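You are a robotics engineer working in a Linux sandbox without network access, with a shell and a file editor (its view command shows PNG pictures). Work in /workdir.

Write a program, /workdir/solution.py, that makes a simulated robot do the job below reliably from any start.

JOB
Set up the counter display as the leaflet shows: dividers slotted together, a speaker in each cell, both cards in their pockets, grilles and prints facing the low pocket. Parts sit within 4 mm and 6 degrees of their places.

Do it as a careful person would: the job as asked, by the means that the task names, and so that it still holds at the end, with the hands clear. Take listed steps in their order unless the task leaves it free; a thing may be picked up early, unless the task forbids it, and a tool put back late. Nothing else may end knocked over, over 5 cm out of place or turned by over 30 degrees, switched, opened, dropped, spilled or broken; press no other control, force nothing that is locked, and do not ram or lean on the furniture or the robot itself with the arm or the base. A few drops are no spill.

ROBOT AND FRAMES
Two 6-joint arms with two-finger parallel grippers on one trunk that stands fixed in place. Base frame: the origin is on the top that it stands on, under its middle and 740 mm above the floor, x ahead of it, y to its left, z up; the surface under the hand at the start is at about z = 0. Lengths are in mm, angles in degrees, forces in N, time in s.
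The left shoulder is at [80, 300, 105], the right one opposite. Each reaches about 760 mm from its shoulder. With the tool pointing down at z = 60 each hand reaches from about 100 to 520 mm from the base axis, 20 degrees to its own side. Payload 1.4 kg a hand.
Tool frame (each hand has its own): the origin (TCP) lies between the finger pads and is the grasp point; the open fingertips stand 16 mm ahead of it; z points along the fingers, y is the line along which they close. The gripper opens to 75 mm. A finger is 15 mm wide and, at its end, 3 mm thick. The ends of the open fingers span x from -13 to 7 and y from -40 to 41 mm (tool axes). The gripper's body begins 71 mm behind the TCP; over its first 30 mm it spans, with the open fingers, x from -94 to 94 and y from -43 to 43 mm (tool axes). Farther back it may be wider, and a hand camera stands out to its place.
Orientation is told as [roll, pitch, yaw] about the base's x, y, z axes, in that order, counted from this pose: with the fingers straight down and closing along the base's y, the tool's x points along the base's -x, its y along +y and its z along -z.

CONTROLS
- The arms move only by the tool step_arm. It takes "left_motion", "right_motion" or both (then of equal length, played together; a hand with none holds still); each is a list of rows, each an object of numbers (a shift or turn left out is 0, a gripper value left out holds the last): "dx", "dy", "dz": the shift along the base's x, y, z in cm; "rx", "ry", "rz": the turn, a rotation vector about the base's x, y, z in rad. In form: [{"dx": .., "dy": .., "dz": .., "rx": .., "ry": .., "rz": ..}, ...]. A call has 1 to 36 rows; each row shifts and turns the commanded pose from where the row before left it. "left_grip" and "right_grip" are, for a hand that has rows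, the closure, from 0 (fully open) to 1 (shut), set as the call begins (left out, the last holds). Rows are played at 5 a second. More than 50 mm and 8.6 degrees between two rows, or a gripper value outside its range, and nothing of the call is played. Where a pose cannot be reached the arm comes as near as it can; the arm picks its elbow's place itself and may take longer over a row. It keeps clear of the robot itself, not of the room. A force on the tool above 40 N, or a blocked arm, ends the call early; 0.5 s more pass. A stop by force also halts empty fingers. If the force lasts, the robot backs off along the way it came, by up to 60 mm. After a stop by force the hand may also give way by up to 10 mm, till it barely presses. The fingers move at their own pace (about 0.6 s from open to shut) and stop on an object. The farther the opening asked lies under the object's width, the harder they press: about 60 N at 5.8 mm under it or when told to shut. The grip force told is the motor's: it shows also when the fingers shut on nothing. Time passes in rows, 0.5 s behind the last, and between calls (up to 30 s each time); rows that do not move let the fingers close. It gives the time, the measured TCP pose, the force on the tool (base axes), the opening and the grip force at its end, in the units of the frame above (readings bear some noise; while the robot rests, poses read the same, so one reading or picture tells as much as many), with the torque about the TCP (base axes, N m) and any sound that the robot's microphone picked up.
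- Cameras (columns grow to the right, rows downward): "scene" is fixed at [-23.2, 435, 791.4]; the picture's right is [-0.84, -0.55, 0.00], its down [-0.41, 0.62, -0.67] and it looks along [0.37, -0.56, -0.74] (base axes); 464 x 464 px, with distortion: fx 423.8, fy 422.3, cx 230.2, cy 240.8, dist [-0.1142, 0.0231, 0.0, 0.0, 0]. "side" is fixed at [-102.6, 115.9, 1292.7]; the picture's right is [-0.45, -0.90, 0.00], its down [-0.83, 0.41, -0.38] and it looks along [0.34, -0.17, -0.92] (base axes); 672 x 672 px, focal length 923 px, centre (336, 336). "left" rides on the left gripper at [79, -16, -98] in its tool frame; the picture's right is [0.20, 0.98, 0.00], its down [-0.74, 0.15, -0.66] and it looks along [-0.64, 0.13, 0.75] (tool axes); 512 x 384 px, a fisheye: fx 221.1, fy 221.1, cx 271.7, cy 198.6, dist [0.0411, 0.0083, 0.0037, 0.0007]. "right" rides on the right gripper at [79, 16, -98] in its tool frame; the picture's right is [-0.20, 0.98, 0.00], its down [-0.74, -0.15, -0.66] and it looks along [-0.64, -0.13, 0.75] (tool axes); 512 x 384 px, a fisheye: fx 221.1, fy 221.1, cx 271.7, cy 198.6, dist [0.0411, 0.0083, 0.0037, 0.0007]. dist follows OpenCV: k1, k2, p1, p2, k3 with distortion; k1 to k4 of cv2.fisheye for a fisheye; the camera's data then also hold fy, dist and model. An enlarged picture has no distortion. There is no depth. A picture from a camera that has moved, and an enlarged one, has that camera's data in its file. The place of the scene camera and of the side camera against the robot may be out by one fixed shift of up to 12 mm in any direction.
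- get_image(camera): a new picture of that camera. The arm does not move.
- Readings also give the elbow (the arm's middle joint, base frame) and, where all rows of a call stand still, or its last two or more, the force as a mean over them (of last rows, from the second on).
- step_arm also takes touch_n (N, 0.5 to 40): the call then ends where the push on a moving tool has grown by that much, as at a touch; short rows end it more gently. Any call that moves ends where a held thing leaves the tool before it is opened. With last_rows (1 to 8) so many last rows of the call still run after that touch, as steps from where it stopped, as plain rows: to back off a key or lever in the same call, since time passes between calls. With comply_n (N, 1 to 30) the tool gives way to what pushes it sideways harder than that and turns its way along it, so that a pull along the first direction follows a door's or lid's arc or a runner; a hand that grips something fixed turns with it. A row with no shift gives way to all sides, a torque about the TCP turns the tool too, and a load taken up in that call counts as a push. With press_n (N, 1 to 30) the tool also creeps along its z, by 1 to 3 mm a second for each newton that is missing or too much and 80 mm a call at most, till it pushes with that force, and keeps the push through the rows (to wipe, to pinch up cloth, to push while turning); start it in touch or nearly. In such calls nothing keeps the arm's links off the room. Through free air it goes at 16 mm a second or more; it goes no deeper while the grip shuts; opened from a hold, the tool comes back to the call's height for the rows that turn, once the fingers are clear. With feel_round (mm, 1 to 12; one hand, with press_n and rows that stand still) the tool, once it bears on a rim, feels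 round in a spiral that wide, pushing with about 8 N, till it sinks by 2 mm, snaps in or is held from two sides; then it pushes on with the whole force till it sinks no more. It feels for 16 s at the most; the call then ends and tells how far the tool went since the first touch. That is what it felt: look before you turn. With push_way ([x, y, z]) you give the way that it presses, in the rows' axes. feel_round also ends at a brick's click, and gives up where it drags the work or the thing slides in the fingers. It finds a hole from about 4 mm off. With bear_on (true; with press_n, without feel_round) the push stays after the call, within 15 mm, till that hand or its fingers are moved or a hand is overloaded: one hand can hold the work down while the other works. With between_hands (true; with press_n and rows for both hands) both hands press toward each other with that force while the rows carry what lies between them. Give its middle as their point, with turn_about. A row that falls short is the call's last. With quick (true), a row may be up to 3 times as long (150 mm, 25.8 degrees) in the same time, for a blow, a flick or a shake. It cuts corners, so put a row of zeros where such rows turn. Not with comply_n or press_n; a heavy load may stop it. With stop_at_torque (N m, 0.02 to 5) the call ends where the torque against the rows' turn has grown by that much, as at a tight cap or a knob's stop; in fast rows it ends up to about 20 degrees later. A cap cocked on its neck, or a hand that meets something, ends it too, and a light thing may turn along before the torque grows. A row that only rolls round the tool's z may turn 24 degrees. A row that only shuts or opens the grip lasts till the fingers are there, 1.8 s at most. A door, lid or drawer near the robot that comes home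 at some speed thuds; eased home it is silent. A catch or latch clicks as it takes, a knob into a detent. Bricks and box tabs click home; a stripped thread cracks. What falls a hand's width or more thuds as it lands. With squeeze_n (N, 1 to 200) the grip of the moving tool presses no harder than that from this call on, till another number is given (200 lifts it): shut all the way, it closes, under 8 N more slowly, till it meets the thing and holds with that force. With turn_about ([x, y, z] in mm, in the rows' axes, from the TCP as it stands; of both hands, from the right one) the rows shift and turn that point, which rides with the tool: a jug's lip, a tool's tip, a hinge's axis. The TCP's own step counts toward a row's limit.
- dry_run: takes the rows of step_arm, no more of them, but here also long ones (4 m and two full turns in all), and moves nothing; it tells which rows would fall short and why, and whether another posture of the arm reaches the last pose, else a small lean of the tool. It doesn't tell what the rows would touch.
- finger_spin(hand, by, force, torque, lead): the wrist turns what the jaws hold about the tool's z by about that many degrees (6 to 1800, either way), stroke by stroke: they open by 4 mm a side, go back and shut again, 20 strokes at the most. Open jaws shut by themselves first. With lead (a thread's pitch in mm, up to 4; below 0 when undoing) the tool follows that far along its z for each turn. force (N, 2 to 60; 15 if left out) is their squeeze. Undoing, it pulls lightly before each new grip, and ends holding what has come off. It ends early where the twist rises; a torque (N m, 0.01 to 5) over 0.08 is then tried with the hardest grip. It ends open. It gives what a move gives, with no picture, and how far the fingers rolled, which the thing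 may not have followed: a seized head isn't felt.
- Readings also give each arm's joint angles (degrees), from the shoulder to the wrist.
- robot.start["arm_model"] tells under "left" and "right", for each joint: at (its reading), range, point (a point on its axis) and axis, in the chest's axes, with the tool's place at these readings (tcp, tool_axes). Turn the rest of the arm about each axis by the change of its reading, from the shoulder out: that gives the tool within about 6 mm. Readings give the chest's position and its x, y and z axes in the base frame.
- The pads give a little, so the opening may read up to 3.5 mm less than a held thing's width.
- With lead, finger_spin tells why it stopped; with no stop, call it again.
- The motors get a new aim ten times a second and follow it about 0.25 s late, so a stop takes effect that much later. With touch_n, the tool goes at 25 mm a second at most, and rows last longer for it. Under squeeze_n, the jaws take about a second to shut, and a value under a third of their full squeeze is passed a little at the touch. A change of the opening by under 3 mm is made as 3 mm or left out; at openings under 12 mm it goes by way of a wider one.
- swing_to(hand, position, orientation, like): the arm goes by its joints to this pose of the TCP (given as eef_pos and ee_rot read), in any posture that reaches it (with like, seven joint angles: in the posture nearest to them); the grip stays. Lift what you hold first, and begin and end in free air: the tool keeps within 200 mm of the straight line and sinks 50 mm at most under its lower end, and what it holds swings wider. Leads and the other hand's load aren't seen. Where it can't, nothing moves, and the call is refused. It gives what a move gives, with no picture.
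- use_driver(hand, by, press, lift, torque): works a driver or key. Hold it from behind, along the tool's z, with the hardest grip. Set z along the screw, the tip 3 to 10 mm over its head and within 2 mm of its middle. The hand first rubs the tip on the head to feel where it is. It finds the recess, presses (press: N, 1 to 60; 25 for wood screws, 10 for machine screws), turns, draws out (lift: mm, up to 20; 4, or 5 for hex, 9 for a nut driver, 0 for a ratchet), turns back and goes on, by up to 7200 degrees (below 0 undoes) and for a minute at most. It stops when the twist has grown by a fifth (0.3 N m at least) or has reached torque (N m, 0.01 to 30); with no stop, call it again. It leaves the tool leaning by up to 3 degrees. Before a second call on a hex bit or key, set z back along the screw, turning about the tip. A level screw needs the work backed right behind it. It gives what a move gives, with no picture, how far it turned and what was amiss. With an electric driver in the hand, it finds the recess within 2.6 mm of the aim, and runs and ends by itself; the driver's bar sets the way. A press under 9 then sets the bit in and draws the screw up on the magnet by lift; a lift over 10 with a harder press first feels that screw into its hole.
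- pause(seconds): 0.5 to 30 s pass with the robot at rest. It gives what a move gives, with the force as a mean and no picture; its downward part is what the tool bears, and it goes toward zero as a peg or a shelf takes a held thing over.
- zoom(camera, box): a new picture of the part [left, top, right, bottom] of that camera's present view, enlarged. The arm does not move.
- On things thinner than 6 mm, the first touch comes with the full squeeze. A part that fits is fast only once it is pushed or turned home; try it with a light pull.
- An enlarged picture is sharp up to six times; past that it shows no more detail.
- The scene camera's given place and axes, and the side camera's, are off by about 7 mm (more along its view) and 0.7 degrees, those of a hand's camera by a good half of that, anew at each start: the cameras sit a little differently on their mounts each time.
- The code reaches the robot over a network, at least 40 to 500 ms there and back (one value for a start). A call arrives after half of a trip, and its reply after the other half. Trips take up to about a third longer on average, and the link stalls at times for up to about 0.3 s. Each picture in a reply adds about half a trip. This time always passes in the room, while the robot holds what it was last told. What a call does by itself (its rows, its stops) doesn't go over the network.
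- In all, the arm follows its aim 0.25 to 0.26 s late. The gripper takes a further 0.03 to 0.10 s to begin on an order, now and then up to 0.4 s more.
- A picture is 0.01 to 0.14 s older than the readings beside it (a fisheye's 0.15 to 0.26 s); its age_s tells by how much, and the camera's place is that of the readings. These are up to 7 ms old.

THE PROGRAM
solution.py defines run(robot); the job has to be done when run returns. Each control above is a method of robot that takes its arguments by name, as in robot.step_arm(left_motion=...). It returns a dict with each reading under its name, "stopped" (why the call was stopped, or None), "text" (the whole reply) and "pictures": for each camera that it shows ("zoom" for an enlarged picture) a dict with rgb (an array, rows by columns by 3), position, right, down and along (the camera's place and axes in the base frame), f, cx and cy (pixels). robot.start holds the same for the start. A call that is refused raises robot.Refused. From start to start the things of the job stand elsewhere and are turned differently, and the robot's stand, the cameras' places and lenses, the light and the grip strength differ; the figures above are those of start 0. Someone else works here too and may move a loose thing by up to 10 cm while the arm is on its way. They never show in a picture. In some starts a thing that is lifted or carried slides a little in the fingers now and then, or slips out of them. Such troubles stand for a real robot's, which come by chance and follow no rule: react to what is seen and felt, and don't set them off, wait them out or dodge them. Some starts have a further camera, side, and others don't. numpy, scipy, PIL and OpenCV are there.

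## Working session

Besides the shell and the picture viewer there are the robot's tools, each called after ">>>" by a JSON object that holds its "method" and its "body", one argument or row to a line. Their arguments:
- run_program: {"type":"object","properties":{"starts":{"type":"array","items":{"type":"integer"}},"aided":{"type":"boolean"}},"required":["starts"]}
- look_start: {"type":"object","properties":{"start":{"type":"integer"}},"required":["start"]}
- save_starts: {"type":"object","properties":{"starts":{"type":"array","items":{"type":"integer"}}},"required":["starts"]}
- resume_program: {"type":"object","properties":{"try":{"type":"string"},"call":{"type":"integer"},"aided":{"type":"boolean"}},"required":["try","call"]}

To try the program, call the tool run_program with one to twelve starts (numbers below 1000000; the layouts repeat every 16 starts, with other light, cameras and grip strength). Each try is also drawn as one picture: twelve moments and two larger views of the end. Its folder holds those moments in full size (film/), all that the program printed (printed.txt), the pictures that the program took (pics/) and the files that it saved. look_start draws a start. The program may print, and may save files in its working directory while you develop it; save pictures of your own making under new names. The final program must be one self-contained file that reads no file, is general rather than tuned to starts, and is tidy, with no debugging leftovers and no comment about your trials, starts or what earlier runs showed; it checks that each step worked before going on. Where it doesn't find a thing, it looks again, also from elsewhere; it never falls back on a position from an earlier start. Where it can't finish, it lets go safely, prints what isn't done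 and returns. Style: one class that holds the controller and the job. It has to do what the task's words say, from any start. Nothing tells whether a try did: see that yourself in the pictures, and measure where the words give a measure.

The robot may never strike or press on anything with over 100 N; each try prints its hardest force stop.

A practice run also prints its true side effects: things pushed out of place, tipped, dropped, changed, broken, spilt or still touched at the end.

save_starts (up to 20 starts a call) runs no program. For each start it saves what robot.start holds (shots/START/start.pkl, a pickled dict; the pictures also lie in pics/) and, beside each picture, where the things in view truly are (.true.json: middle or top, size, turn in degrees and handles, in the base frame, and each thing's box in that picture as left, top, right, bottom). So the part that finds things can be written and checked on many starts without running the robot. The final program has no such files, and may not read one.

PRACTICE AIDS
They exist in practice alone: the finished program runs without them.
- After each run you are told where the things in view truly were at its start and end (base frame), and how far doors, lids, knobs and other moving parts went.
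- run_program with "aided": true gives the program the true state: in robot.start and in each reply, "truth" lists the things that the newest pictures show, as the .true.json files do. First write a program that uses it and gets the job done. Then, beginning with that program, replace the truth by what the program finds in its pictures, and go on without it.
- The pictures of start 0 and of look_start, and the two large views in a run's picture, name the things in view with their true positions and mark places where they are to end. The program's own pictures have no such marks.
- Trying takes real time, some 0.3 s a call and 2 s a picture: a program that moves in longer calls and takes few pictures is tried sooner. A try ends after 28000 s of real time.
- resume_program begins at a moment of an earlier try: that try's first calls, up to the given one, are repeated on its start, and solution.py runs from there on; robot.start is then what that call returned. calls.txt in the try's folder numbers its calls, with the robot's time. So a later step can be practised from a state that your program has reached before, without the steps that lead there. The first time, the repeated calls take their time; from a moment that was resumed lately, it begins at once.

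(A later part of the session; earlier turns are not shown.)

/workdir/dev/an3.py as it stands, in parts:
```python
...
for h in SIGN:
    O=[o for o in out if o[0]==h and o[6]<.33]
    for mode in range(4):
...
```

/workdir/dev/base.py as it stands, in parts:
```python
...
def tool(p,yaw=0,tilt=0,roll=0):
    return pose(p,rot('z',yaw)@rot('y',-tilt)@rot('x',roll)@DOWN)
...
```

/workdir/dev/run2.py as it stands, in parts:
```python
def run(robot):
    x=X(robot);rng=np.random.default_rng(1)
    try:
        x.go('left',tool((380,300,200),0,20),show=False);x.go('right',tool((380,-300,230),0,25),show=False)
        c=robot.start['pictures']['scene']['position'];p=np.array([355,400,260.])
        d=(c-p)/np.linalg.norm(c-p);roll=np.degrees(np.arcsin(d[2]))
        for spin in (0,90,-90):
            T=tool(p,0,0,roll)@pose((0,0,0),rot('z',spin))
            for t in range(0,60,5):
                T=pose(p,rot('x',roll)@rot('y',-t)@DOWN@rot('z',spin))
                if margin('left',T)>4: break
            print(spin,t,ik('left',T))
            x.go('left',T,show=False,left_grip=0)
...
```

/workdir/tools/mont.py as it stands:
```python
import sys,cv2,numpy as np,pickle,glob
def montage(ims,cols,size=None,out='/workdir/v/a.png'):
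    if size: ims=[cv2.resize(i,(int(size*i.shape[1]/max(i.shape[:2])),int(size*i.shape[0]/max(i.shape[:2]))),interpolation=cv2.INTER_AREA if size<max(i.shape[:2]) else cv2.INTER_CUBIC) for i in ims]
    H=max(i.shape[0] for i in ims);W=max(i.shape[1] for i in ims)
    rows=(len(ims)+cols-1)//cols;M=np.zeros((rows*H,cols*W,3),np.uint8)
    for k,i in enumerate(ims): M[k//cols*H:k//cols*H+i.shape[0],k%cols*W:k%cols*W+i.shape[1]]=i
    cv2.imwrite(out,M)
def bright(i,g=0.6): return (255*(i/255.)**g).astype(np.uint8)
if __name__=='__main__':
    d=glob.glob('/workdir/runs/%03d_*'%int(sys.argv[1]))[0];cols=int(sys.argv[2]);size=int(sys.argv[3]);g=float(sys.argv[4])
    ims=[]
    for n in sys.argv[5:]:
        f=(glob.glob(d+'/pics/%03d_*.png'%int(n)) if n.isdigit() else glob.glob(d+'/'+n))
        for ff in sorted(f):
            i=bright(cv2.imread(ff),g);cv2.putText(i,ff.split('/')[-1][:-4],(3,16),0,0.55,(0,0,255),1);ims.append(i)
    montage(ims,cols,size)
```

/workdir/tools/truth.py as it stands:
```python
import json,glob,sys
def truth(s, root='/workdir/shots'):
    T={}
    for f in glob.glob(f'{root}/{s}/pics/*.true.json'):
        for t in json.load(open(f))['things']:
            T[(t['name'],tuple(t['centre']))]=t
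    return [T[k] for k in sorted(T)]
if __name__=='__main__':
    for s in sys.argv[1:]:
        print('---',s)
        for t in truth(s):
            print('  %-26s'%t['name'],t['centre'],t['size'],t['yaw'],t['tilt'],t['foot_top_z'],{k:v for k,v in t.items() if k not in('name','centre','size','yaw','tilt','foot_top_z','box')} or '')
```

View /workdir/v/a.png

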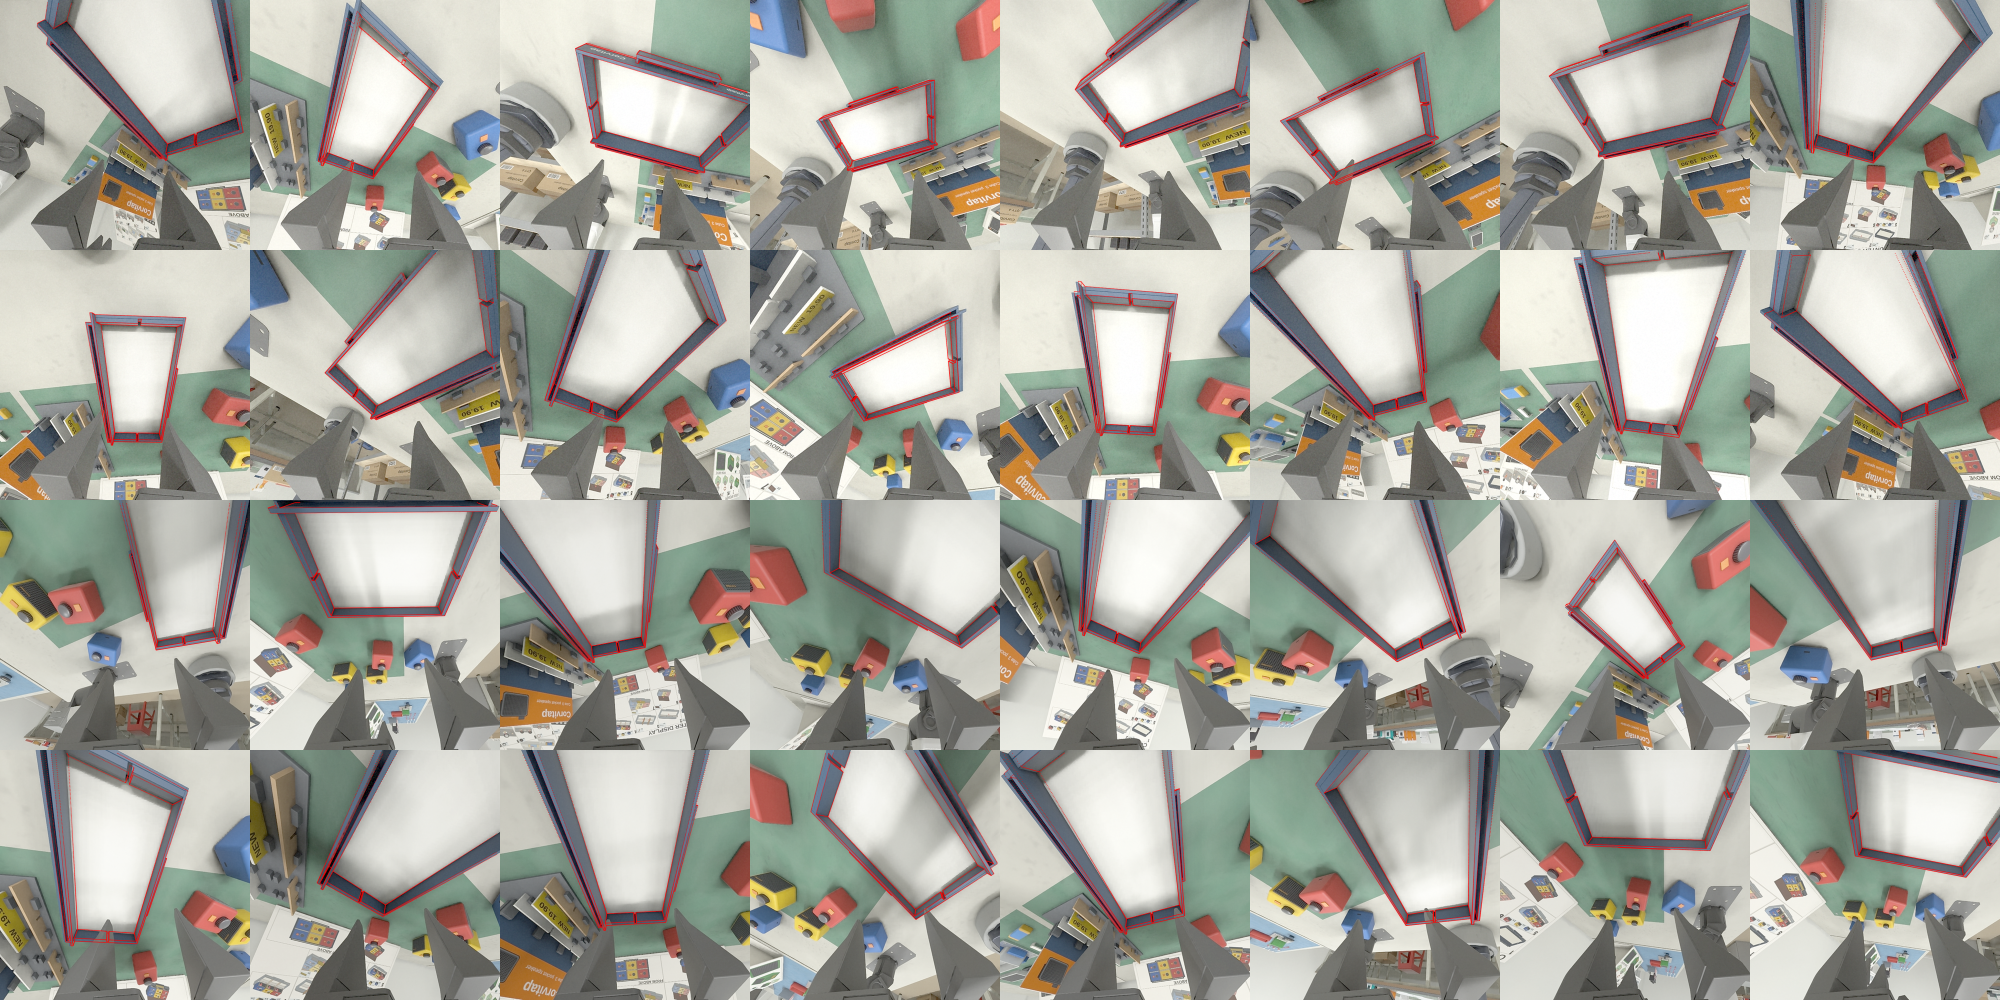

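```bash
cd /workdir
mkdir -p src; cat > src/a_geom.py <<'E'
"""Sets up the counter display: dividers, speakers and cards go into the tray as the leaflet shows.

The arms' readings are degrees off, and the slots leave half a millimetre a side. So every move is
steered by the hand cameras: solid models are fitted to the edges in their pictures, and one Kalman
filter keeps the arms' errors and the places of all things.
"""
import itertools
from types import SimpleNamespace as Rec

import cv2
import numpy as np
from scipy.ndimage import gaussian_filter1d
from scipy.spatial import ConvexHull
from scipy.spatial.transform import Rotation

norm = np.linalg.norm


# ---------------------------------------------------------------- poses (mm, degrees)

def skew(v):
    return np.array([[0, -v[2], v[1]], [v[2], 0, -v[0]], [-v[1], v[0], 0]])


def shift(x=0., y=0., z=0.):
    T = np.eye(4)
    T[:3, 3] = x, y, z
    return T


def turn(axis, angle):
    i, j = {'x': (1, 2), 'y': (2, 0), 'z': (0, 1)}[axis]
    T = np.eye(4)
    T[i, i] = T[j, j] = np.cos(np.radians(angle))
    T[j, i] = np.sin(np.radians(angle))
    T[i, j] = -T[j, i]
    return T


def inv(T):
    out = np.eye(4)
    out[:3, :3] = T[:3, :3].T
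    out[:3, 3] = -T[:3, :3].T @ T[:3, 3]
    return out


def apply(T, points):
    return np.asarray(points, float) @ T[:3, :3].T + T[:3, 3]


def twist(v):
    """The pose of a shift v[:3] and a rotation vector v[3:]."""
    T = shift(*v[:3])
    angle = np.radians(norm(v[3:]))
    if angle > 1e-12:
        K = skew(np.radians(v[3:]) / angle)
        T[:3, :3] += np.sin(angle) * K + (1 - np.cos(angle)) * K @ K
    return T


def untwist(T):
    w = np.array([T[2, 1] - T[1, 2], T[0, 2] - T[2, 0], T[1, 0] - T[0, 1]]) / 2
    cos = (np.trace(T[:3, :3]) - 1) / 2
    if cos < -.9:
        return np.r_[T[:3, 3], Rotation.from_matrix(T[:3, :3]).as_rotvec(degrees=True)]
    return np.r_[T[:3, 3], w * np.degrees(np.arctan2(norm(w), cos)) / max(norm(w), 1e-15)]


def yaw_of(T):
    return np.degrees(np.arctan2(T[1, 0], T[0, 0]))


# ---------------------------------------------------------------- the arms

SIDE = {'left': -1, 'right': 1}
OTHER = {'left': 'right', 'right': 'left'}
DOWN = np.diag([-1., 1., -1., 1.])
JOINT_MIN = np.array([-148, -88, 2, -88, 2, -118.])
JOINT_MAX = np.array([173, 118, 175, 88, 178, 118.])


def links(hand, q):
    """The frames of the six links and of the tool."""
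    s = SIDE[hand]
    steps = (shift(60, -300 * s, 105) @ turn('z', s * q[0]), shift(20) @ turn('y', q[1]),
             shift(z=264) @ turn('y', q[2] - 90), shift(245, 0, 60) @ turn('y', q[3] - 90),
             shift(z=-74) @ turn('x', s * (90 - q[4])), turn('z', -s * q[5]), shift(-44, 0, -166.25) @ DOWN)
    return list(itertools.accumulate(steps, np.matmul))


def fk(hand, q):
    return links(hand, q)[-1]


def ik(hand, T):
    """The joint angles for a tool pose, or None if it is too far."""
    s = SIDE[hand]
    x, y, z = apply(T, (-44, 0, -166.25)) - (60, -300 * s, 105)
    swing = np.degrees(np.arctan2(y, x))
    M = turn('z', -swing) @ T @ DOWN
    pitch, roll, spin = np.arctan2(M[0, 2], M[2, 2]), -np.arcsin(np.clip(M[1, 2], -1, 1)), np.arctan2(M[1, 0], M[1, 1])
    r, z = np.hypot(x, y) - 20 + 74 * np.sin(pitch), z + 74 * np.cos(pitch)
    d, upper, fore = np.hypot(r, z), 264., np.hypot(245, 60)
    if not abs(upper - fore) < d < upper + fore:
        return None
    shoulder = np.arctan2(r, z) - np.arccos((upper ** 2 + d ** 2 - fore ** 2) / (2 * upper * d))
    elbow = np.pi - np.arccos((upper ** 2 + fore ** 2 - d ** 2) / (2 * upper * fore)) + np.arctan2(60, 245)
    return np.r_[s * swing, np.degrees([shoulder, elbow, pitch - shoulder - elbow + np.pi, np.pi / 2 - s * roll, -s * spin])]


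def joint_room(q):
    """Degrees left to the nearest joint stop, or to the stretched elbow."""
    return -99. if q is None else min((q - JOINT_MIN).min(), (JOINT_MAX - q).min(), (q[2] - 22) / 2)


E
cat > src/b_shapes.py <<'E'
# ---------------------------------------------------------------- solid models

def solid(points, colour):
    """A convex solid with its planes and edges."""
    points = np.array(points, float)
    hull = ConvexHull(points)
    normals = hull.equations[:, :3]
    edges = [(*points[np.delete(hull.simplices[i], k)], normals[i], normals[j])
             for i, row in enumerate(hull.neighbors) for k, j in enumerate(row)
             if i < j and normals[i] @ normals[j] < .9995]
    planes = np.unique(hull.equations.round(5), axis=0)
    lo, hi = points.min(0), points.max(0)
    return Rec(normals=planes[:, :3], offsets=-planes[:, 3], colour=np.array(colour, float), edges=edges, lo=lo, hi=hi)


def box(x, y, z, colour):
    return solid(list(itertools.product(x, y, z)), colour)


def plate(outline, thickness, colour):
    """An upright plate with a convex outline in x and z."""
    return solid([(x, y, z) for x, z in outline for y in (-thickness / 2, thickness / 2)], colour)


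def rounded(x, y, z, radius, colour):
    angles = np.radians([0, 30, 60, 90])
    octant = np.unique(np.round([(np.cos(a) * np.cos(b), np.sin(a) * np.cos(b), np.sin(b)) for a in angles for b in angles], 6), axis=0)
    corners = zip(itertools.product(x, y, z), itertools.product((-1, 1), repeat=3))
    return solid(np.vstack([np.array(c) + (octant - 1) * radius * s for c, s in corners]), colour)


def shape(solids, step=2.5):
    """Solids that move as one, with points along their edges."""
    rows = []
    for part in solids:
        for a, b, n1, n2 in part.edges:
            length = norm(b - a)
            count = int(length / step + .6)
            rows += [(a + (b - a) * (k + .5) / count, (b - a) / length, n1, n2) for k in range(count)]
    points, along, n1, n2 = np.array(rows).transpose(1, 0, 2)
    return Rec(solids=solids, points=points, along=along, n1=n1, n2=n2,
               lo=np.min([s.lo for s in solids], 0), hi=np.max([s.hi for s in solids], 0))


def cast(bodies, rays):
    """Distance, colour and body number of what unit rays from the origin hit; bodies are (shape, pose)."""
    near, colour, owner = np.full(len(rays), np.inf), np.full((len(rays), 3), np.nan), np.full(len(rays), -1)
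    for number, (model, T) in enumerate(bodies):
        origin, local = inv(T)[:3, 3], rays @ T[:3, :3]
        for part in model.solids:
            middle, radius = (part.lo + part.hi) / 2 - origin, norm(part.hi - part.lo) / 2
            i = np.flatnonzero(local @ middle > np.sqrt(middle @ middle - radius ** 2) if norm(middle) > radius else near > 0)
            if len(i):
                slope = part.normals @ local[i].T + 1e-12
                t = (part.offsets - part.normals @ origin)[:, None] / slope
                enter, leave = np.where(slope < 0, t, -np.inf).max(0), np.where(slope > 0, t, np.inf).min(0)
                hit = (enter < leave) & (enter > 0) & (enter < near[i])
                near[i[hit]], colour[i[hit]], owner[i[hit]] = enter[hit], part.colour, number
    return near, colour, owner


NAVY, WHITE, GREY, SLATE, DARK = (36, 48, 66), (205, 203, 196), (62, 62, 60), (60, 62, 66), (45, 46, 48)
BROWN, ORANGE, GOLD = (165, 118, 72), (165, 68, 24), (135, 112, 18)
PAINT = {'red': (150, 32, 28), 'yellow': (185, 145, 22), 'blue': (30, 70, 140)}


def tray_shape():
    parts = [box((-113.5, 113.5), (-61.1, 61.1), (0, 4), WHITE),
             box((-113.5, 113.5), (-61.1, -58.1), (4, 30), NAVY), box((-113.5, 113.5), (58.1, 61.1), (4, 42), NAVY)]
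    for s in (-1, 1):
        parts.append(box((s * 110.6, s * 113.5), (-58.1, 58.1), (4, 30), NAVY))
        parts += [box((s * 106.15, s * 110.6), (t * 2.1, t * 58.1), (4, 30), NAVY) for t in (-1, 1)]
    for t, half, top in ((1, 101.7, 42), (-1, 46.7, 18)):
        parts.append(box((-half - 3, half + 3), (t * 65.25, t * 68.25), (0, top), NAVY))
        parts.append(box((-half, half), (t * 61.1, t * 65.25), (0, 4), NAVY))
        parts += [box((s * half, s * (half + 3)), (t * 61.1, t * 65.25), (0, top), NAVY) for s in (-1, 1)]
    return shape(parts)


def hand_shape(opening):
    """The fingers and the gripper's body in the tool frame."""
    sections = ((14.5, -6.5, 5.2, 0, 3), (-13.4, -30.5, 6.1, .9, 7.6), (-47.1, -59.7, 5.7, 2.9, 22.3), (-64, -94, 5.7, 4, 26))
    parts = []
    for s in (-1, 1):
        rings = [[(x, s * (opening / 2 + y), z) for x in (back, front) for y in (inner, outer)]
                 for z, back, front, inner, outer in sections]
        parts += [solid(a + b, GREY) for a, b in zip(rings, rings[1:])]
    return shape(parts, 2.)


E
cat > src/c_vision.py <<'E'
# ---------------------------------------------------------------- pictures

def make_view(picture):
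    T = shift(*picture['position'])
    T[:3, :3] = Rotation.from_matrix(np.column_stack([picture[k] for k in ('right', 'down', 'along')])).as_matrix()
    return Rec(image=np.asarray(picture['rgb'], np.float32), pose=T, dist=picture.get('dist'),
               fisheye=picture.get('model') == 'fisheye', f=np.array([picture['f'], picture.get('fy', picture['f'])]),
               centre=np.array([picture['cx'], picture['cy']]) - .5)


def project(view, points):
    """Pixels of points in the camera's frame."""
    r = np.hypot(points[..., 0], points[..., 1]) + 1e-9
    t = np.arctan2(r, points[..., 2]) if view.fisheye else r / np.maximum(points[..., 2], r / 5)
    return points[..., :2] * (t * distortion(view, t) / r)[..., None] * view.f + view.centre


def distortion(view, t):
    if view.dist is None:
        return 1.
    terms = view.dist if view.fisheye else view.dist[:2]
    return 1 + sum(k * t ** (2 * i + 2) for i, k in enumerate(terms))


def rays_of(view, pixels):
    m = (np.asarray(pixels, float) - view.centre) / view.f
    r = t = norm(m, axis=-1) + 1e-9
    for _ in range(8):
        t = r / distortion(view, t)
    t = t if view.fisheye else np.arctan(t)
    return np.concatenate([m * (np.sin(t) / r)[..., None], np.cos(t)[..., None]], -1)


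def in_view(view, points, border=4):
    pixels = project(view, points)
    return ((points[..., 2] > .45 * norm(points, axis=-1)) & (pixels > border).all(-1)
            & (pixels < np.array(view.image.shape[1::-1]) - 1 - border).all(-1))


def colours_at(view, pixels):
    return cv2.remap(view.image, np.float32(pixels), None, cv2.INTER_LINEAR, borderMode=cv2.BORDER_REPLICATE)


def likeness(seen, paint):
    """From 0 to 1: how well seen colours go with a paint, in any shade and under a mild colour cast."""
    a, b = np.log(seen + 12.), np.log(np.asarray(paint) + 12.)
    light = a.mean(-1) - b.mean(-1)
    a, b = a - a.mean(-1, keepdims=True), b - b.mean(-1, keepdims=True)
    depth = norm(b, axis=-1)
    along = (a * b).sum(-1) / (depth + 1e-6) - depth
    across = np.maximum(((a - b) ** 2).sum(-1) - along ** 2, 0)
    return np.exp(-.5 * ((light / .55) ** 2 + (along / (.13 + .35 * depth)) ** 2 + across / (.12 + .08 * depth) ** 2))


def outline(view, model, T, others):
    """The model's edge points that the view should show, with the paints on their two sides."""
    points = apply(T, model.points)
    front1, front2 = (((n @ T[:3, :3].T) * points).sum(1) < 0 for n in (model.n1, model.n2))
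    sharp = (model.n1 * model.n2).sum(1) < .75
    i = np.flatnonzero(((front1 != front2) | (front1 & sharp)) & in_view(view, points))
    reach = norm(points[i], axis=1)
    rays = points[i] / reach[:, None]
    side = np.cross(model.along[i] @ T[:3, :3].T, rays)
    bodies = [(model, T)] + others
    keep = (norm(side, axis=1) > .12) & (cast(bodies, rays)[0] > reach - .3)
    i, reach, rays, side = i[keep], reach[keep], rays[keep], side[keep]
    side *= (.2 / reach / norm(side, axis=1))[:, None]
    (near_a, paint_a, _), (near_b, paint_b, _) = cast(bodies, rays + side), cast(bodies, rays - side)
    strong = ~(np.abs(paint_a - paint_b).sum(1) < 25)
    behind = (cast(bodies[:1], rays * 1.)[0] < reach - .02) & (np.abs(np.minimum(near_a, 1e4) - np.minimum(near_b, 1e4)) < 0)
    ahead = [buried(model, model.points[i] + .1 * (a * model.n1[i] + b * model.n2[i])) for a, b in ((1, -1), (-1, 1), (1, 1))]
    seam = (ahead[0] != ahead[1]) & ~ahead[2]
    keep = (strong | ~seam) & np.isfinite(np.minimum(near_a, near_b))
    i, rays, side = i[keep], rays[keep], side[keep]
    pixels = project(view, rays)
    tangent = project(view, points[i] + .1 * model.along[i] @ T[:3, :3].T) - pixels
    normal = tangent[:, ::-1] * (1, -1) / norm(tangent, axis=1)[:, None]
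    normal *= np.sign(((project(view, rays + side) - pixels) * normal).sum(1))[:, None]
    return Rec(view=view, points=model.points[i], pixels=pixels, normal=normal, strong=strong[keep],
               paints=(paint_a[keep], paint_b[keep]), scale=view.f[0] / reach[keep])


def buried(model, points):
    return np.any([(points @ s.normals.T <= s.offsets).all(1) for s in model.solids], 0)


def slopes(edge, T):
    """How far each edge point moves along its normal, in pixels, for a twist of the model."""
    points = apply(T, edge.points)
    pixels = project(edge.view, points)
    G = np.stack([((project(edge.view, points + .01 * e) - pixels) * edge.normal).sum(1) * 100 for e in T[:3, :3].T], 1)
    return np.hstack([G, np.radians(np.cross(edge.points, G))])


def candidates(edge, reach, count=5):
    """For each edge point the best steps in the picture along its normal: their offsets and their merits."""
    step = .5 if reach < 12 else 1.
    s = np.arange(-int(reach) - 4, int(reach) + 4.1, step)
    line = edge.pixels[:, None] + edge.normal[:, None] * s[:, None]
    tangent = edge.normal[:, None, ::-1] * (1, -1)
    profile = sum(colours_at(edge.view, line + tangent * k) for k in (-2, -.7, .7, 2)) / 4
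    rise = norm(gaussian_filter1d(profile, .8 / step, axis=1, order=1), axis=2) / step
    rows, k = np.nonzero((rise[:, 1:-1] >= rise[:, :-2]) & (rise[:, 1:-1] > rise[:, 2:]) & (rise[:, 1:-1] > 1.5) & (np.abs(s[1:-1]) <= reach))
    k += 1
    gap = int(2 / step)
    seen = profile[rows, k + gap], profile[rows, k - gap]
    merit = rise[rows, k] / (rise[rows, k] + 2 + .04 * profile[rows, k].mean(1))
    for colour, paint, other in zip(seen, edge.paints, edge.paints[::-1]):
        merit *= .03 + np.where(np.isnan(paint[rows, 0]), 1 - .8 * likeness(colour, other[rows]), likeness(colour, paint[rows]))
    low, top, high = (rise[rows, k + j] for j in (-1, 0, 1))
    offsets, merits = np.zeros((2,) + rise.shape)
    offsets[rows, k], merits[rows, k] = s[k] + step * .5 * (low - high) / (low - 2 * top + high), merit
    best = np.argsort(-merits, axis=1)[:, :count]
    return np.take_along_axis(offsets, best, 1), np.take_along_axis(merits, best, 1)


def fit(views, model, prior, spread, others=(), start=None):
    """The model's pose in the camera's frame, from a prior pose with the covariance `spread` of its twist.

    Gives the pose, what the edges tell about it (information and gradient) and the share of edges found.
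    """
    T, stiff, rng = prior if start is None else start, np.linalg.inv(spread), np.random.default_rng(0)
    search = spread
    for _ in range(6):
        edges = [e for e in (outline(v, model, T, list(others)) for v in views) if len(e.points) > 2]
        if sum(e.strong.sum() for e in edges) < 12:
            return None
        J = np.vstack([slopes(e, T) for e in edges])
        strong, scale = (np.concatenate([getattr(e, k) for e in edges]) for k in ('strong', 'scale'))
        wobble = np.sqrt(np.percentile(((J @ search) * J).sum(1), 90))
        last = wobble < 1.2
        offsets, merits = (np.vstack(a) for a in zip(*(candidates(e, np.clip(3 * wobble, 3, 90)) for e in edges)))
        merits *= np.where(strong, 1, .5)[:, None]
        pull = untwist(inv(prior) @ T)
        use = np.arange(0, len(J), 1 if last else 1 + len(J) // 500)
        tries = np.zeros((1, 6)) if last else np.vstack([np.zeros(6), rng.multivariate_normal(np.zeros(6), search, 23)])
        blurs = [1.5, 1., .8, .6, .6] if last else np.repeat(np.geomspace(max(wobble / 1.5, 1.5), max(wobble / 10, .8), 5), 3)
        for blur in blurs:
            miss = offsets[use] - (tries @ J[use].T)[..., None]
            near = merits[use] * np.exp(-.5 * (miss / blur) ** 2)
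            total = near.sum(2) + .03
            weight = min(1, 150 / len(use)) / (blur ** 2 + (.08 * scale[use]) ** 2)
            info = np.einsum('kn,ni,nj->kij', weight * near.sum(2) / total, J[use], J[use], optimize=True)
            slope = (weight * (near * miss).sum(2) / total) @ J[use]
            score = np.log(total).sum(1) * min(1, 150 / len(use)) - .5 * (((tries + pull) @ stiff) * (tries + pull)).sum(1)
            steps = np.linalg.solve(info + stiff, (slope - (tries + pull) @ stiff)[..., None])[..., 0]
            tries += steps
        best = score.argmax()
        T = T @ twist(tries[best])
        if last:
            found = (merits * (np.abs(miss[0]) < 1 + .15 * scale[:, None])).max(1) > .06
            return Rec(pose=T, info=info[0], slope=slope[0] - info[0] @ steps[0], share=found[strong].mean(),
                       count=int(found.sum()), edges=edges, found=found)
        search = search * max(.05, (.9 / wobble) ** 2) if wobble > 4 else search * (.9 / wobble) ** 2
    return None


E
sed -i '/behind = (cast/d' src/c_vision.py
cat > dev/lib.py <<'E'
import sys,pickle,glob,time
sys.path.insert(0,'/workdir/tools')
for _f in sorted(glob.glob('/workdir/src/[a-c]_*.py')): exec(compile(open(_f).read(),_f,'exec'))
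from mont import montage,bright
np.set_printoptions(precision=2,suppress=True,linewidth=170)
def read_pose(r,h):
    T=shift(*r[h+'_eef_pos']);T[:3,:3]=Rotation.from_euler('xyz',r[h+'_ee_rot'],degrees=True).as_matrix();return T@DOWN
def spread_at(mm,deg,T=np.eye(4)):
    A=np.zeros((6,6));A[:3,:3]=A[3:,3:]=T[:3,:3];A[:3,3:]=np.radians(skew(T[:3,3])@T[:3,:3]);return A@np.diag(np.r_[np.ones(3)*mm,np.ones(3)*deg]**2)@A.T
def overlay(v,model,T,others=(),k=2,im=None,col=(0,0,255),rad=20):
    e=outline(v,model,T,list(others))
    if im is None: im=cv2.resize(bright(v.image[:,:,::-1],.6),None,fx=k,fy=k,interpolation=cv2.INTER_CUBIC)
    for p,s in zip(e.pixels,e.strong): cv2.circle(im,tuple((((p+.5)*k-.5)*16).astype(int)),rad,col if s else (255,255,0),-1,cv2.LINE_AA,4)
    return im
def loadlog(n):
    st,log=pickle.load(open(glob.glob('/workdir/runs/%03d_*/log.pkl'%n)[0],'rb'));out=[];last=st
    for tag,r,cmd,p in log:
        if 'left_eef_pos' in r: last=r
        for q in p.values(): out.append(Rec(tag=tag,r=last,cmd=cmd,v=make_view(q)))
    return out
E
cat > dev/an2.py <<'E'
exec(open('/workdir/dev/lib.py').read())
W=shift(228,28,0)@turn('z',173);S=tray_shape();H=hand_shape(75);out=[];ims=[]
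for o in loadlog(6):
    if o.tag.startswith('zoom') and o.tag.endswith(' tray'):
        h=o.tag.split()[1];v=o.v;Tr=read_pose(o.r,h);X=inv(v.pose)@Tr;t=time.time()
        f=fit([v],S,inv(v.pose)@W,spread_at(12,2.5,inv(W)@Tr),[(H,X)])
        C=W@inv(f.pose);out.append((h,ik(h,Tr),ik(h,o.cmd[h]),Tr,v.pose,C,1-f.share,f.count));ims.append(overlay(v,S,f.pose,[(H,X)]))
        print(h[0],f.count,'%.2f %.2fs'%(f.share,time.time()-t),np.sqrt(np.diag(np.linalg.inv(f.info))).round(2).max(),end=' | ')
pickle.dump(out,open('/workdir/v/arm3.pkl','wb'));montage(ims,8,250)
E
python3 dev/an2.py; sed -i 's/o\[6\]<.33/o[6]<.5/' dev/an3.py; python3 dev/an3.py | sed 's/  */ /g'
```

```text
l 602 0.89 0.20s 0.14 | l 989 0.86 0.21s 0.18 | l 1080 0.91 0.24s 0.13 | l 1073 0.85 0.18s 0.25 | l 998 0.97 0.22s 0.15 | l 884 0.91 0.22s 0.19 | l 1022 0.88 0.24s 0.13 | l 711 0.86 0.20s 0.14 | l 1017 0.87 0.19s 0.23 | l 881 0.95 0.20s 0.15 | l 683 0.85 0.22s 0.13 | l 1065 0.84 0.19s 0.27 | l 1019 0.88 0.22s 0.21 | l 757 0.86 0.24s 0.17 | l 899 0.86 0.20s 0.19 | l 881 0.90 0.20s 0.12 | r 661 0.83 0.19s 0.19 | r 823 0.61 0.21s 0.19 | r 667 0.90 0.18s 0.29 | r 343 0.69 0.15s 0.29 | r 735 0.92 0.16s 0.36 | r 625 0.82 0.21s 0.12 | r 1083 0.88 0.16s 0.26 | r 531 0.79 0.17s 0.26 | r 863 0.86 0.19s 0.14 | r 484 0.77 0.20s 0.43 | r 611 0.87 0.18s 0.21 | r 762 0.82 0.21s 0.14 | r 744 0.92 0.20s 0.18 | r 689 0.89 0.22s 0.13 | r 495 0.75 0.16s 0.2 | r 657 0.93 0.18s 0.18 | left 0 16 rms [0.87 2.12 2.48 0.47 0.91 0.14] 
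 off [-1.53 0.04 1.54 1.56 0.66 -0.38] he [ 2.2 -2.59 -2.23 0.74 -0.18 -0.28] base [ 0.4 0.17 -0.04 0.03 -0.04 -0.91] 
 comp [0. 0. 0. 0. 0. 0.] bl [0. 0. 0. 0. 0. 0.] gbl [0. 0. 0. 0. 0. 0.]
left 1 16 rms [0.94 2.01 2.46 0.48 0.92 0.15] 
 off [-1.51 0.23 0.82 2.05 0.63 -0.42] he [ 2.36 -4.51 -0.41 0.59 -0.17 -0.29] base [ 0.4 0.18 -0.03 0.02 -0.05 -0.87] 
 comp [-0. -0.01 0.01 0.67 1.11 0. ] bl [0. 0. 0. 0. 0. 0.] gbl [0. 0. 0. 0. 0. 0.]
left 2 16 rms [0.86 1.86 2.46 0.48 0.95 0.14] 
 off [-1.58 -0.17 0.89 1.89 0.61 -0.24] he [ 2.27 -3.63 -0.75 0.61 -0.15 -0.26] base [ 0.42 0.17 -0.03 0.02 -0.05 -1.13] 
 comp [0. 0.01 0.09 0.39 0.01 0. ] bl [-0.16 -0.06 -0.08 -0.1 -0.17 0.01] gbl [0. 0. 0. 0. 0. 0.]
left 3 16 rms [1.76 1.56 2.21 0.56 0.61 0.13] 
 off [-1.59 -0.29 1. 1.83 0.61 -0.21] he [ 2.33 -3.47 -0.89 0.62 -0.14 -0.25] base [ 0.42 0.13 -0.03 0.02 -0.04 -1.18] 
 comp [-0. 0.02 0.08 0.01 -0.41 -0. ] bl [-0.15 -0.05 -0.06 -0.12 0.84 -0. ] gbl [-0. -0.01 0.04 0.15 1.06 0. ]
right 0 16 rms [3.76 1.21 1.56 0.31 1.21 0.16] 
 off [ 3.44 0.4 -0.33 -4.27 0.12 -5.35] he [-3.85 -3.7 1.03 -0.01 -0.02 0.14] base [-0.62 5.61 0.05 -0.23 -0.07 -2.91] 
 comp [0. 0. 0. 0. 0. 0.] bl [0. 0. 0. 0. 0. 0.] gbl [0. 0. 0. 0. 0. 0.]
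right 1 16 rms [3.79 1.26 1.58 0.31 1.21 0.16] 
 off [ 3.49 0.51 -1.49 -4.17 0.15 -5.24] he [-3.91 -4.03 1.32 -0.01 -0.03 0.13] base [-0.62 4.79 0.06 -0.24 -0.07 -2.85] 
 comp [ 0. -0. 0.18 0.1 -0.07 0. ] bl [0. 0. 0. 0. 0. 0.] gbl [0. 0. 0. 0. 0. 0.]
right 2 16 rms [3.56 0.95 1.56 0.28 1.18 0.08] 
 off [ 3.66 0.64 -0.88 -4.14 0.14 -5.17] he [-4.22 -3.39 1.1 -0.05 -0.06 0.1 ] base [-0.62 3.99 0.06 -0.2 -0.07 -2.87] 
 comp [ 0. 0.02 0.01 0.13 -0.16 0. ] bl [-0.22 -0.06 -0.02 -0.07 -0.06 -0.07] gbl [0. 0. 0. 0. 0. 0.]
right 3 16 rms [3.57 0.95 1.56 0.28 1.18 0.08] 
 off [ 3.66 0.64 -0.84 -4.14 0.13 -5.16] he [-4.24 -3.43 1.15 -0.05 -0.06 0.09] base [-0.62 3.92 0.06 -0.2 -0.07 -2.86] 
 comp [ 0. 0.02 0.01 0.08 -0.46 -0. ] bl [-0.23 -0.06 -0.01 -0.08 -0.07 -0.07] gbl [ 0. 0.03 -0.03 0.02 0.05 0. ]
```

```bash
cd /workdir; ls; ls src dev tools; cat src/a_geom.py
```

```text
dev
pics
runs
shots
solution.py
src
start0
tools
v
dev:
an1.py
an2.py
an3.py
base.py
exp1.py
fit0.py
geo_finger.py
geo_tray.py
geo_tray2.py
lib.py
run1.py
run2.py
vis.py

src:
a_geom.py
b_shapes.py
c_vision.py

tools:
cmp.py
kin.py
mont.py
truth.py
"""Sets up the counter display: dividers, speakers and cards go into the tray as the leaflet shows.

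The arms' readings are degrees off, and the slots leave half a millimetre a side. So every move is
steered by the hand cameras: solid models are fitted to the edges in their pictures, and one Kalman
filter keeps the arms' errors and the places of all things.
"""
import itertools
from types import SimpleNamespace as Rec

import cv2
import numpy as np
from scipy.ndimage import gaussian_filter1d
from scipy.spatial import ConvexHull
from scipy.spatial.transform import Rotation

norm = np.linalg.norm


# ---------------------------------------------------------------- poses (mm, degrees)

def skew(v):
    return np.array([[0, -v[2], v[1]], [v[2], 0, -v[0]], [-v[1], v[0], 0]])


def shift(x=0., y=0., z=0.):
    T = np.eye(4)
    T[:3, 3] = x, y, z
    return T


def turn(axis, angle):
    i, j = {'x': (1, 2), 'y': (2, 0), 'z': (0, 1)}[axis]
    T = np.eye(4)
    T[i, i] = T[j, j] = np.cos(np.radians(angle))
    T[j, i] = np.sin(np.radians(angle))
    T[i, j] = -T[j, i]
    return T


def inv(T):
    out = np.eye(4)
    out[:3, :3] = T[:3, :3].T
    out[:3, 3] = -T[:3, :3].T @ T[:3, 3]
    return out


def apply(T, points):
    return np.asarray(points, float) @ T[:3, :3].T + T[:3, 3]


def twist(v):
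    """The pose of a shift v[:3] and a rotation vector v[3:]."""
    T = shift(*v[:3])
    angle = np.radians(norm(v[3:]))
    if angle > 1e-12:
        K = skew(np.radians(v[3:]) / angle)
        T[:3, :3] += np.sin(angle) * K + (1 - np.cos(angle)) * K @ K
    return T


def untwist(T):
    w = np.array([T[2, 1] - T[1, 2], T[0, 2] - T[2, 0], T[1, 0] - T[0, 1]]) / 2
    cos = (np.trace(T[:3, :3]) - 1) / 2
    if cos < -.9:
        return np.r_[T[:3, 3], Rotation.from_matrix(T[:3, :3]).as_rotvec(degrees=True)]
    return np.r_[T[:3, 3], w * np.degrees(np.arctan2(norm(w), cos)) / max(norm(w), 1e-15)]


def yaw_of(T):
    return np.degrees(np.arctan2(T[1, 0], T[0, 0]))


# ---------------------------------------------------------------- the arms

SIDE = {'left': -1, 'right': 1}
OTHER = {'left': 'right', 'right': 'left'}
DOWN = np.diag([-1., 1., -1., 1.])
JOINT_MIN = np.array([-148, -88, 2, -88, 2, -118.])
JOINT_MAX = np.array([173, 118, 175, 88, 178, 118.])


def links(hand, q):
    """The frames of the six links and of the tool."""
    s = SIDE[hand]
    steps = (shift(60, -300 * s, 105) @ turn('z', s * q[0]), shift(20) @ turn('y', q[1]),
             shift(z=264) @ turn('y', q[2] - 90), shift(245, 0, 60) @ turn('y', q[3] - 90),
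             shift(z=-74) @ turn('x', s * (90 - q[4])), turn('z', -s * q[5]), shift(-44, 0, -166.25) @ DOWN)
    return list(itertools.accumulate(steps, np.matmul))


def fk(hand, q):
    return links(hand, q)[-1]


def ik(hand, T):
    """The joint angles for a tool pose, or None if it is too far."""
    s = SIDE[hand]
    x, y, z = apply(T, (-44, 0, -166.25)) - (60, -300 * s, 105)
    swing = np.degrees(np.arctan2(y, x))
    M = turn('z', -swing) @ T @ DOWN
    pitch, roll, spin = np.arctan2(M[0, 2], M[2, 2]), -np.arcsin(np.clip(M[1, 2], -1, 1)), np.arctan2(M[1, 0], M[1, 1])
    r, z = np.hypot(x, y) - 20 + 74 * np.sin(pitch), z + 74 * np.cos(pitch)
    d, upper, fore = np.hypot(r, z), 264., np.hypot(245, 60)
    if not abs(upper - fore) < d < upper + fore:
        return None
    shoulder = np.arctan2(r, z) - np.arccos((upper ** 2 + d ** 2 - fore ** 2) / (2 * upper * d))
    elbow = np.pi - np.arccos((upper ** 2 + fore ** 2 - d ** 2) / (2 * upper * fore)) + np.arctan2(60, 245)
    return np.r_[s * swing, np.degrees([shoulder, elbow, pitch - shoulder - elbow + np.pi, np.pi / 2 - s * roll, -s * spin])]


def joint_room(q):
    """Degrees left to the nearest joint stop, or to the stretched elbow."""
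    return -99. if q is None else min((q - JOINT_MIN).min(), (JOINT_MAX - q).min(), (q[2] - 22) / 2)
```

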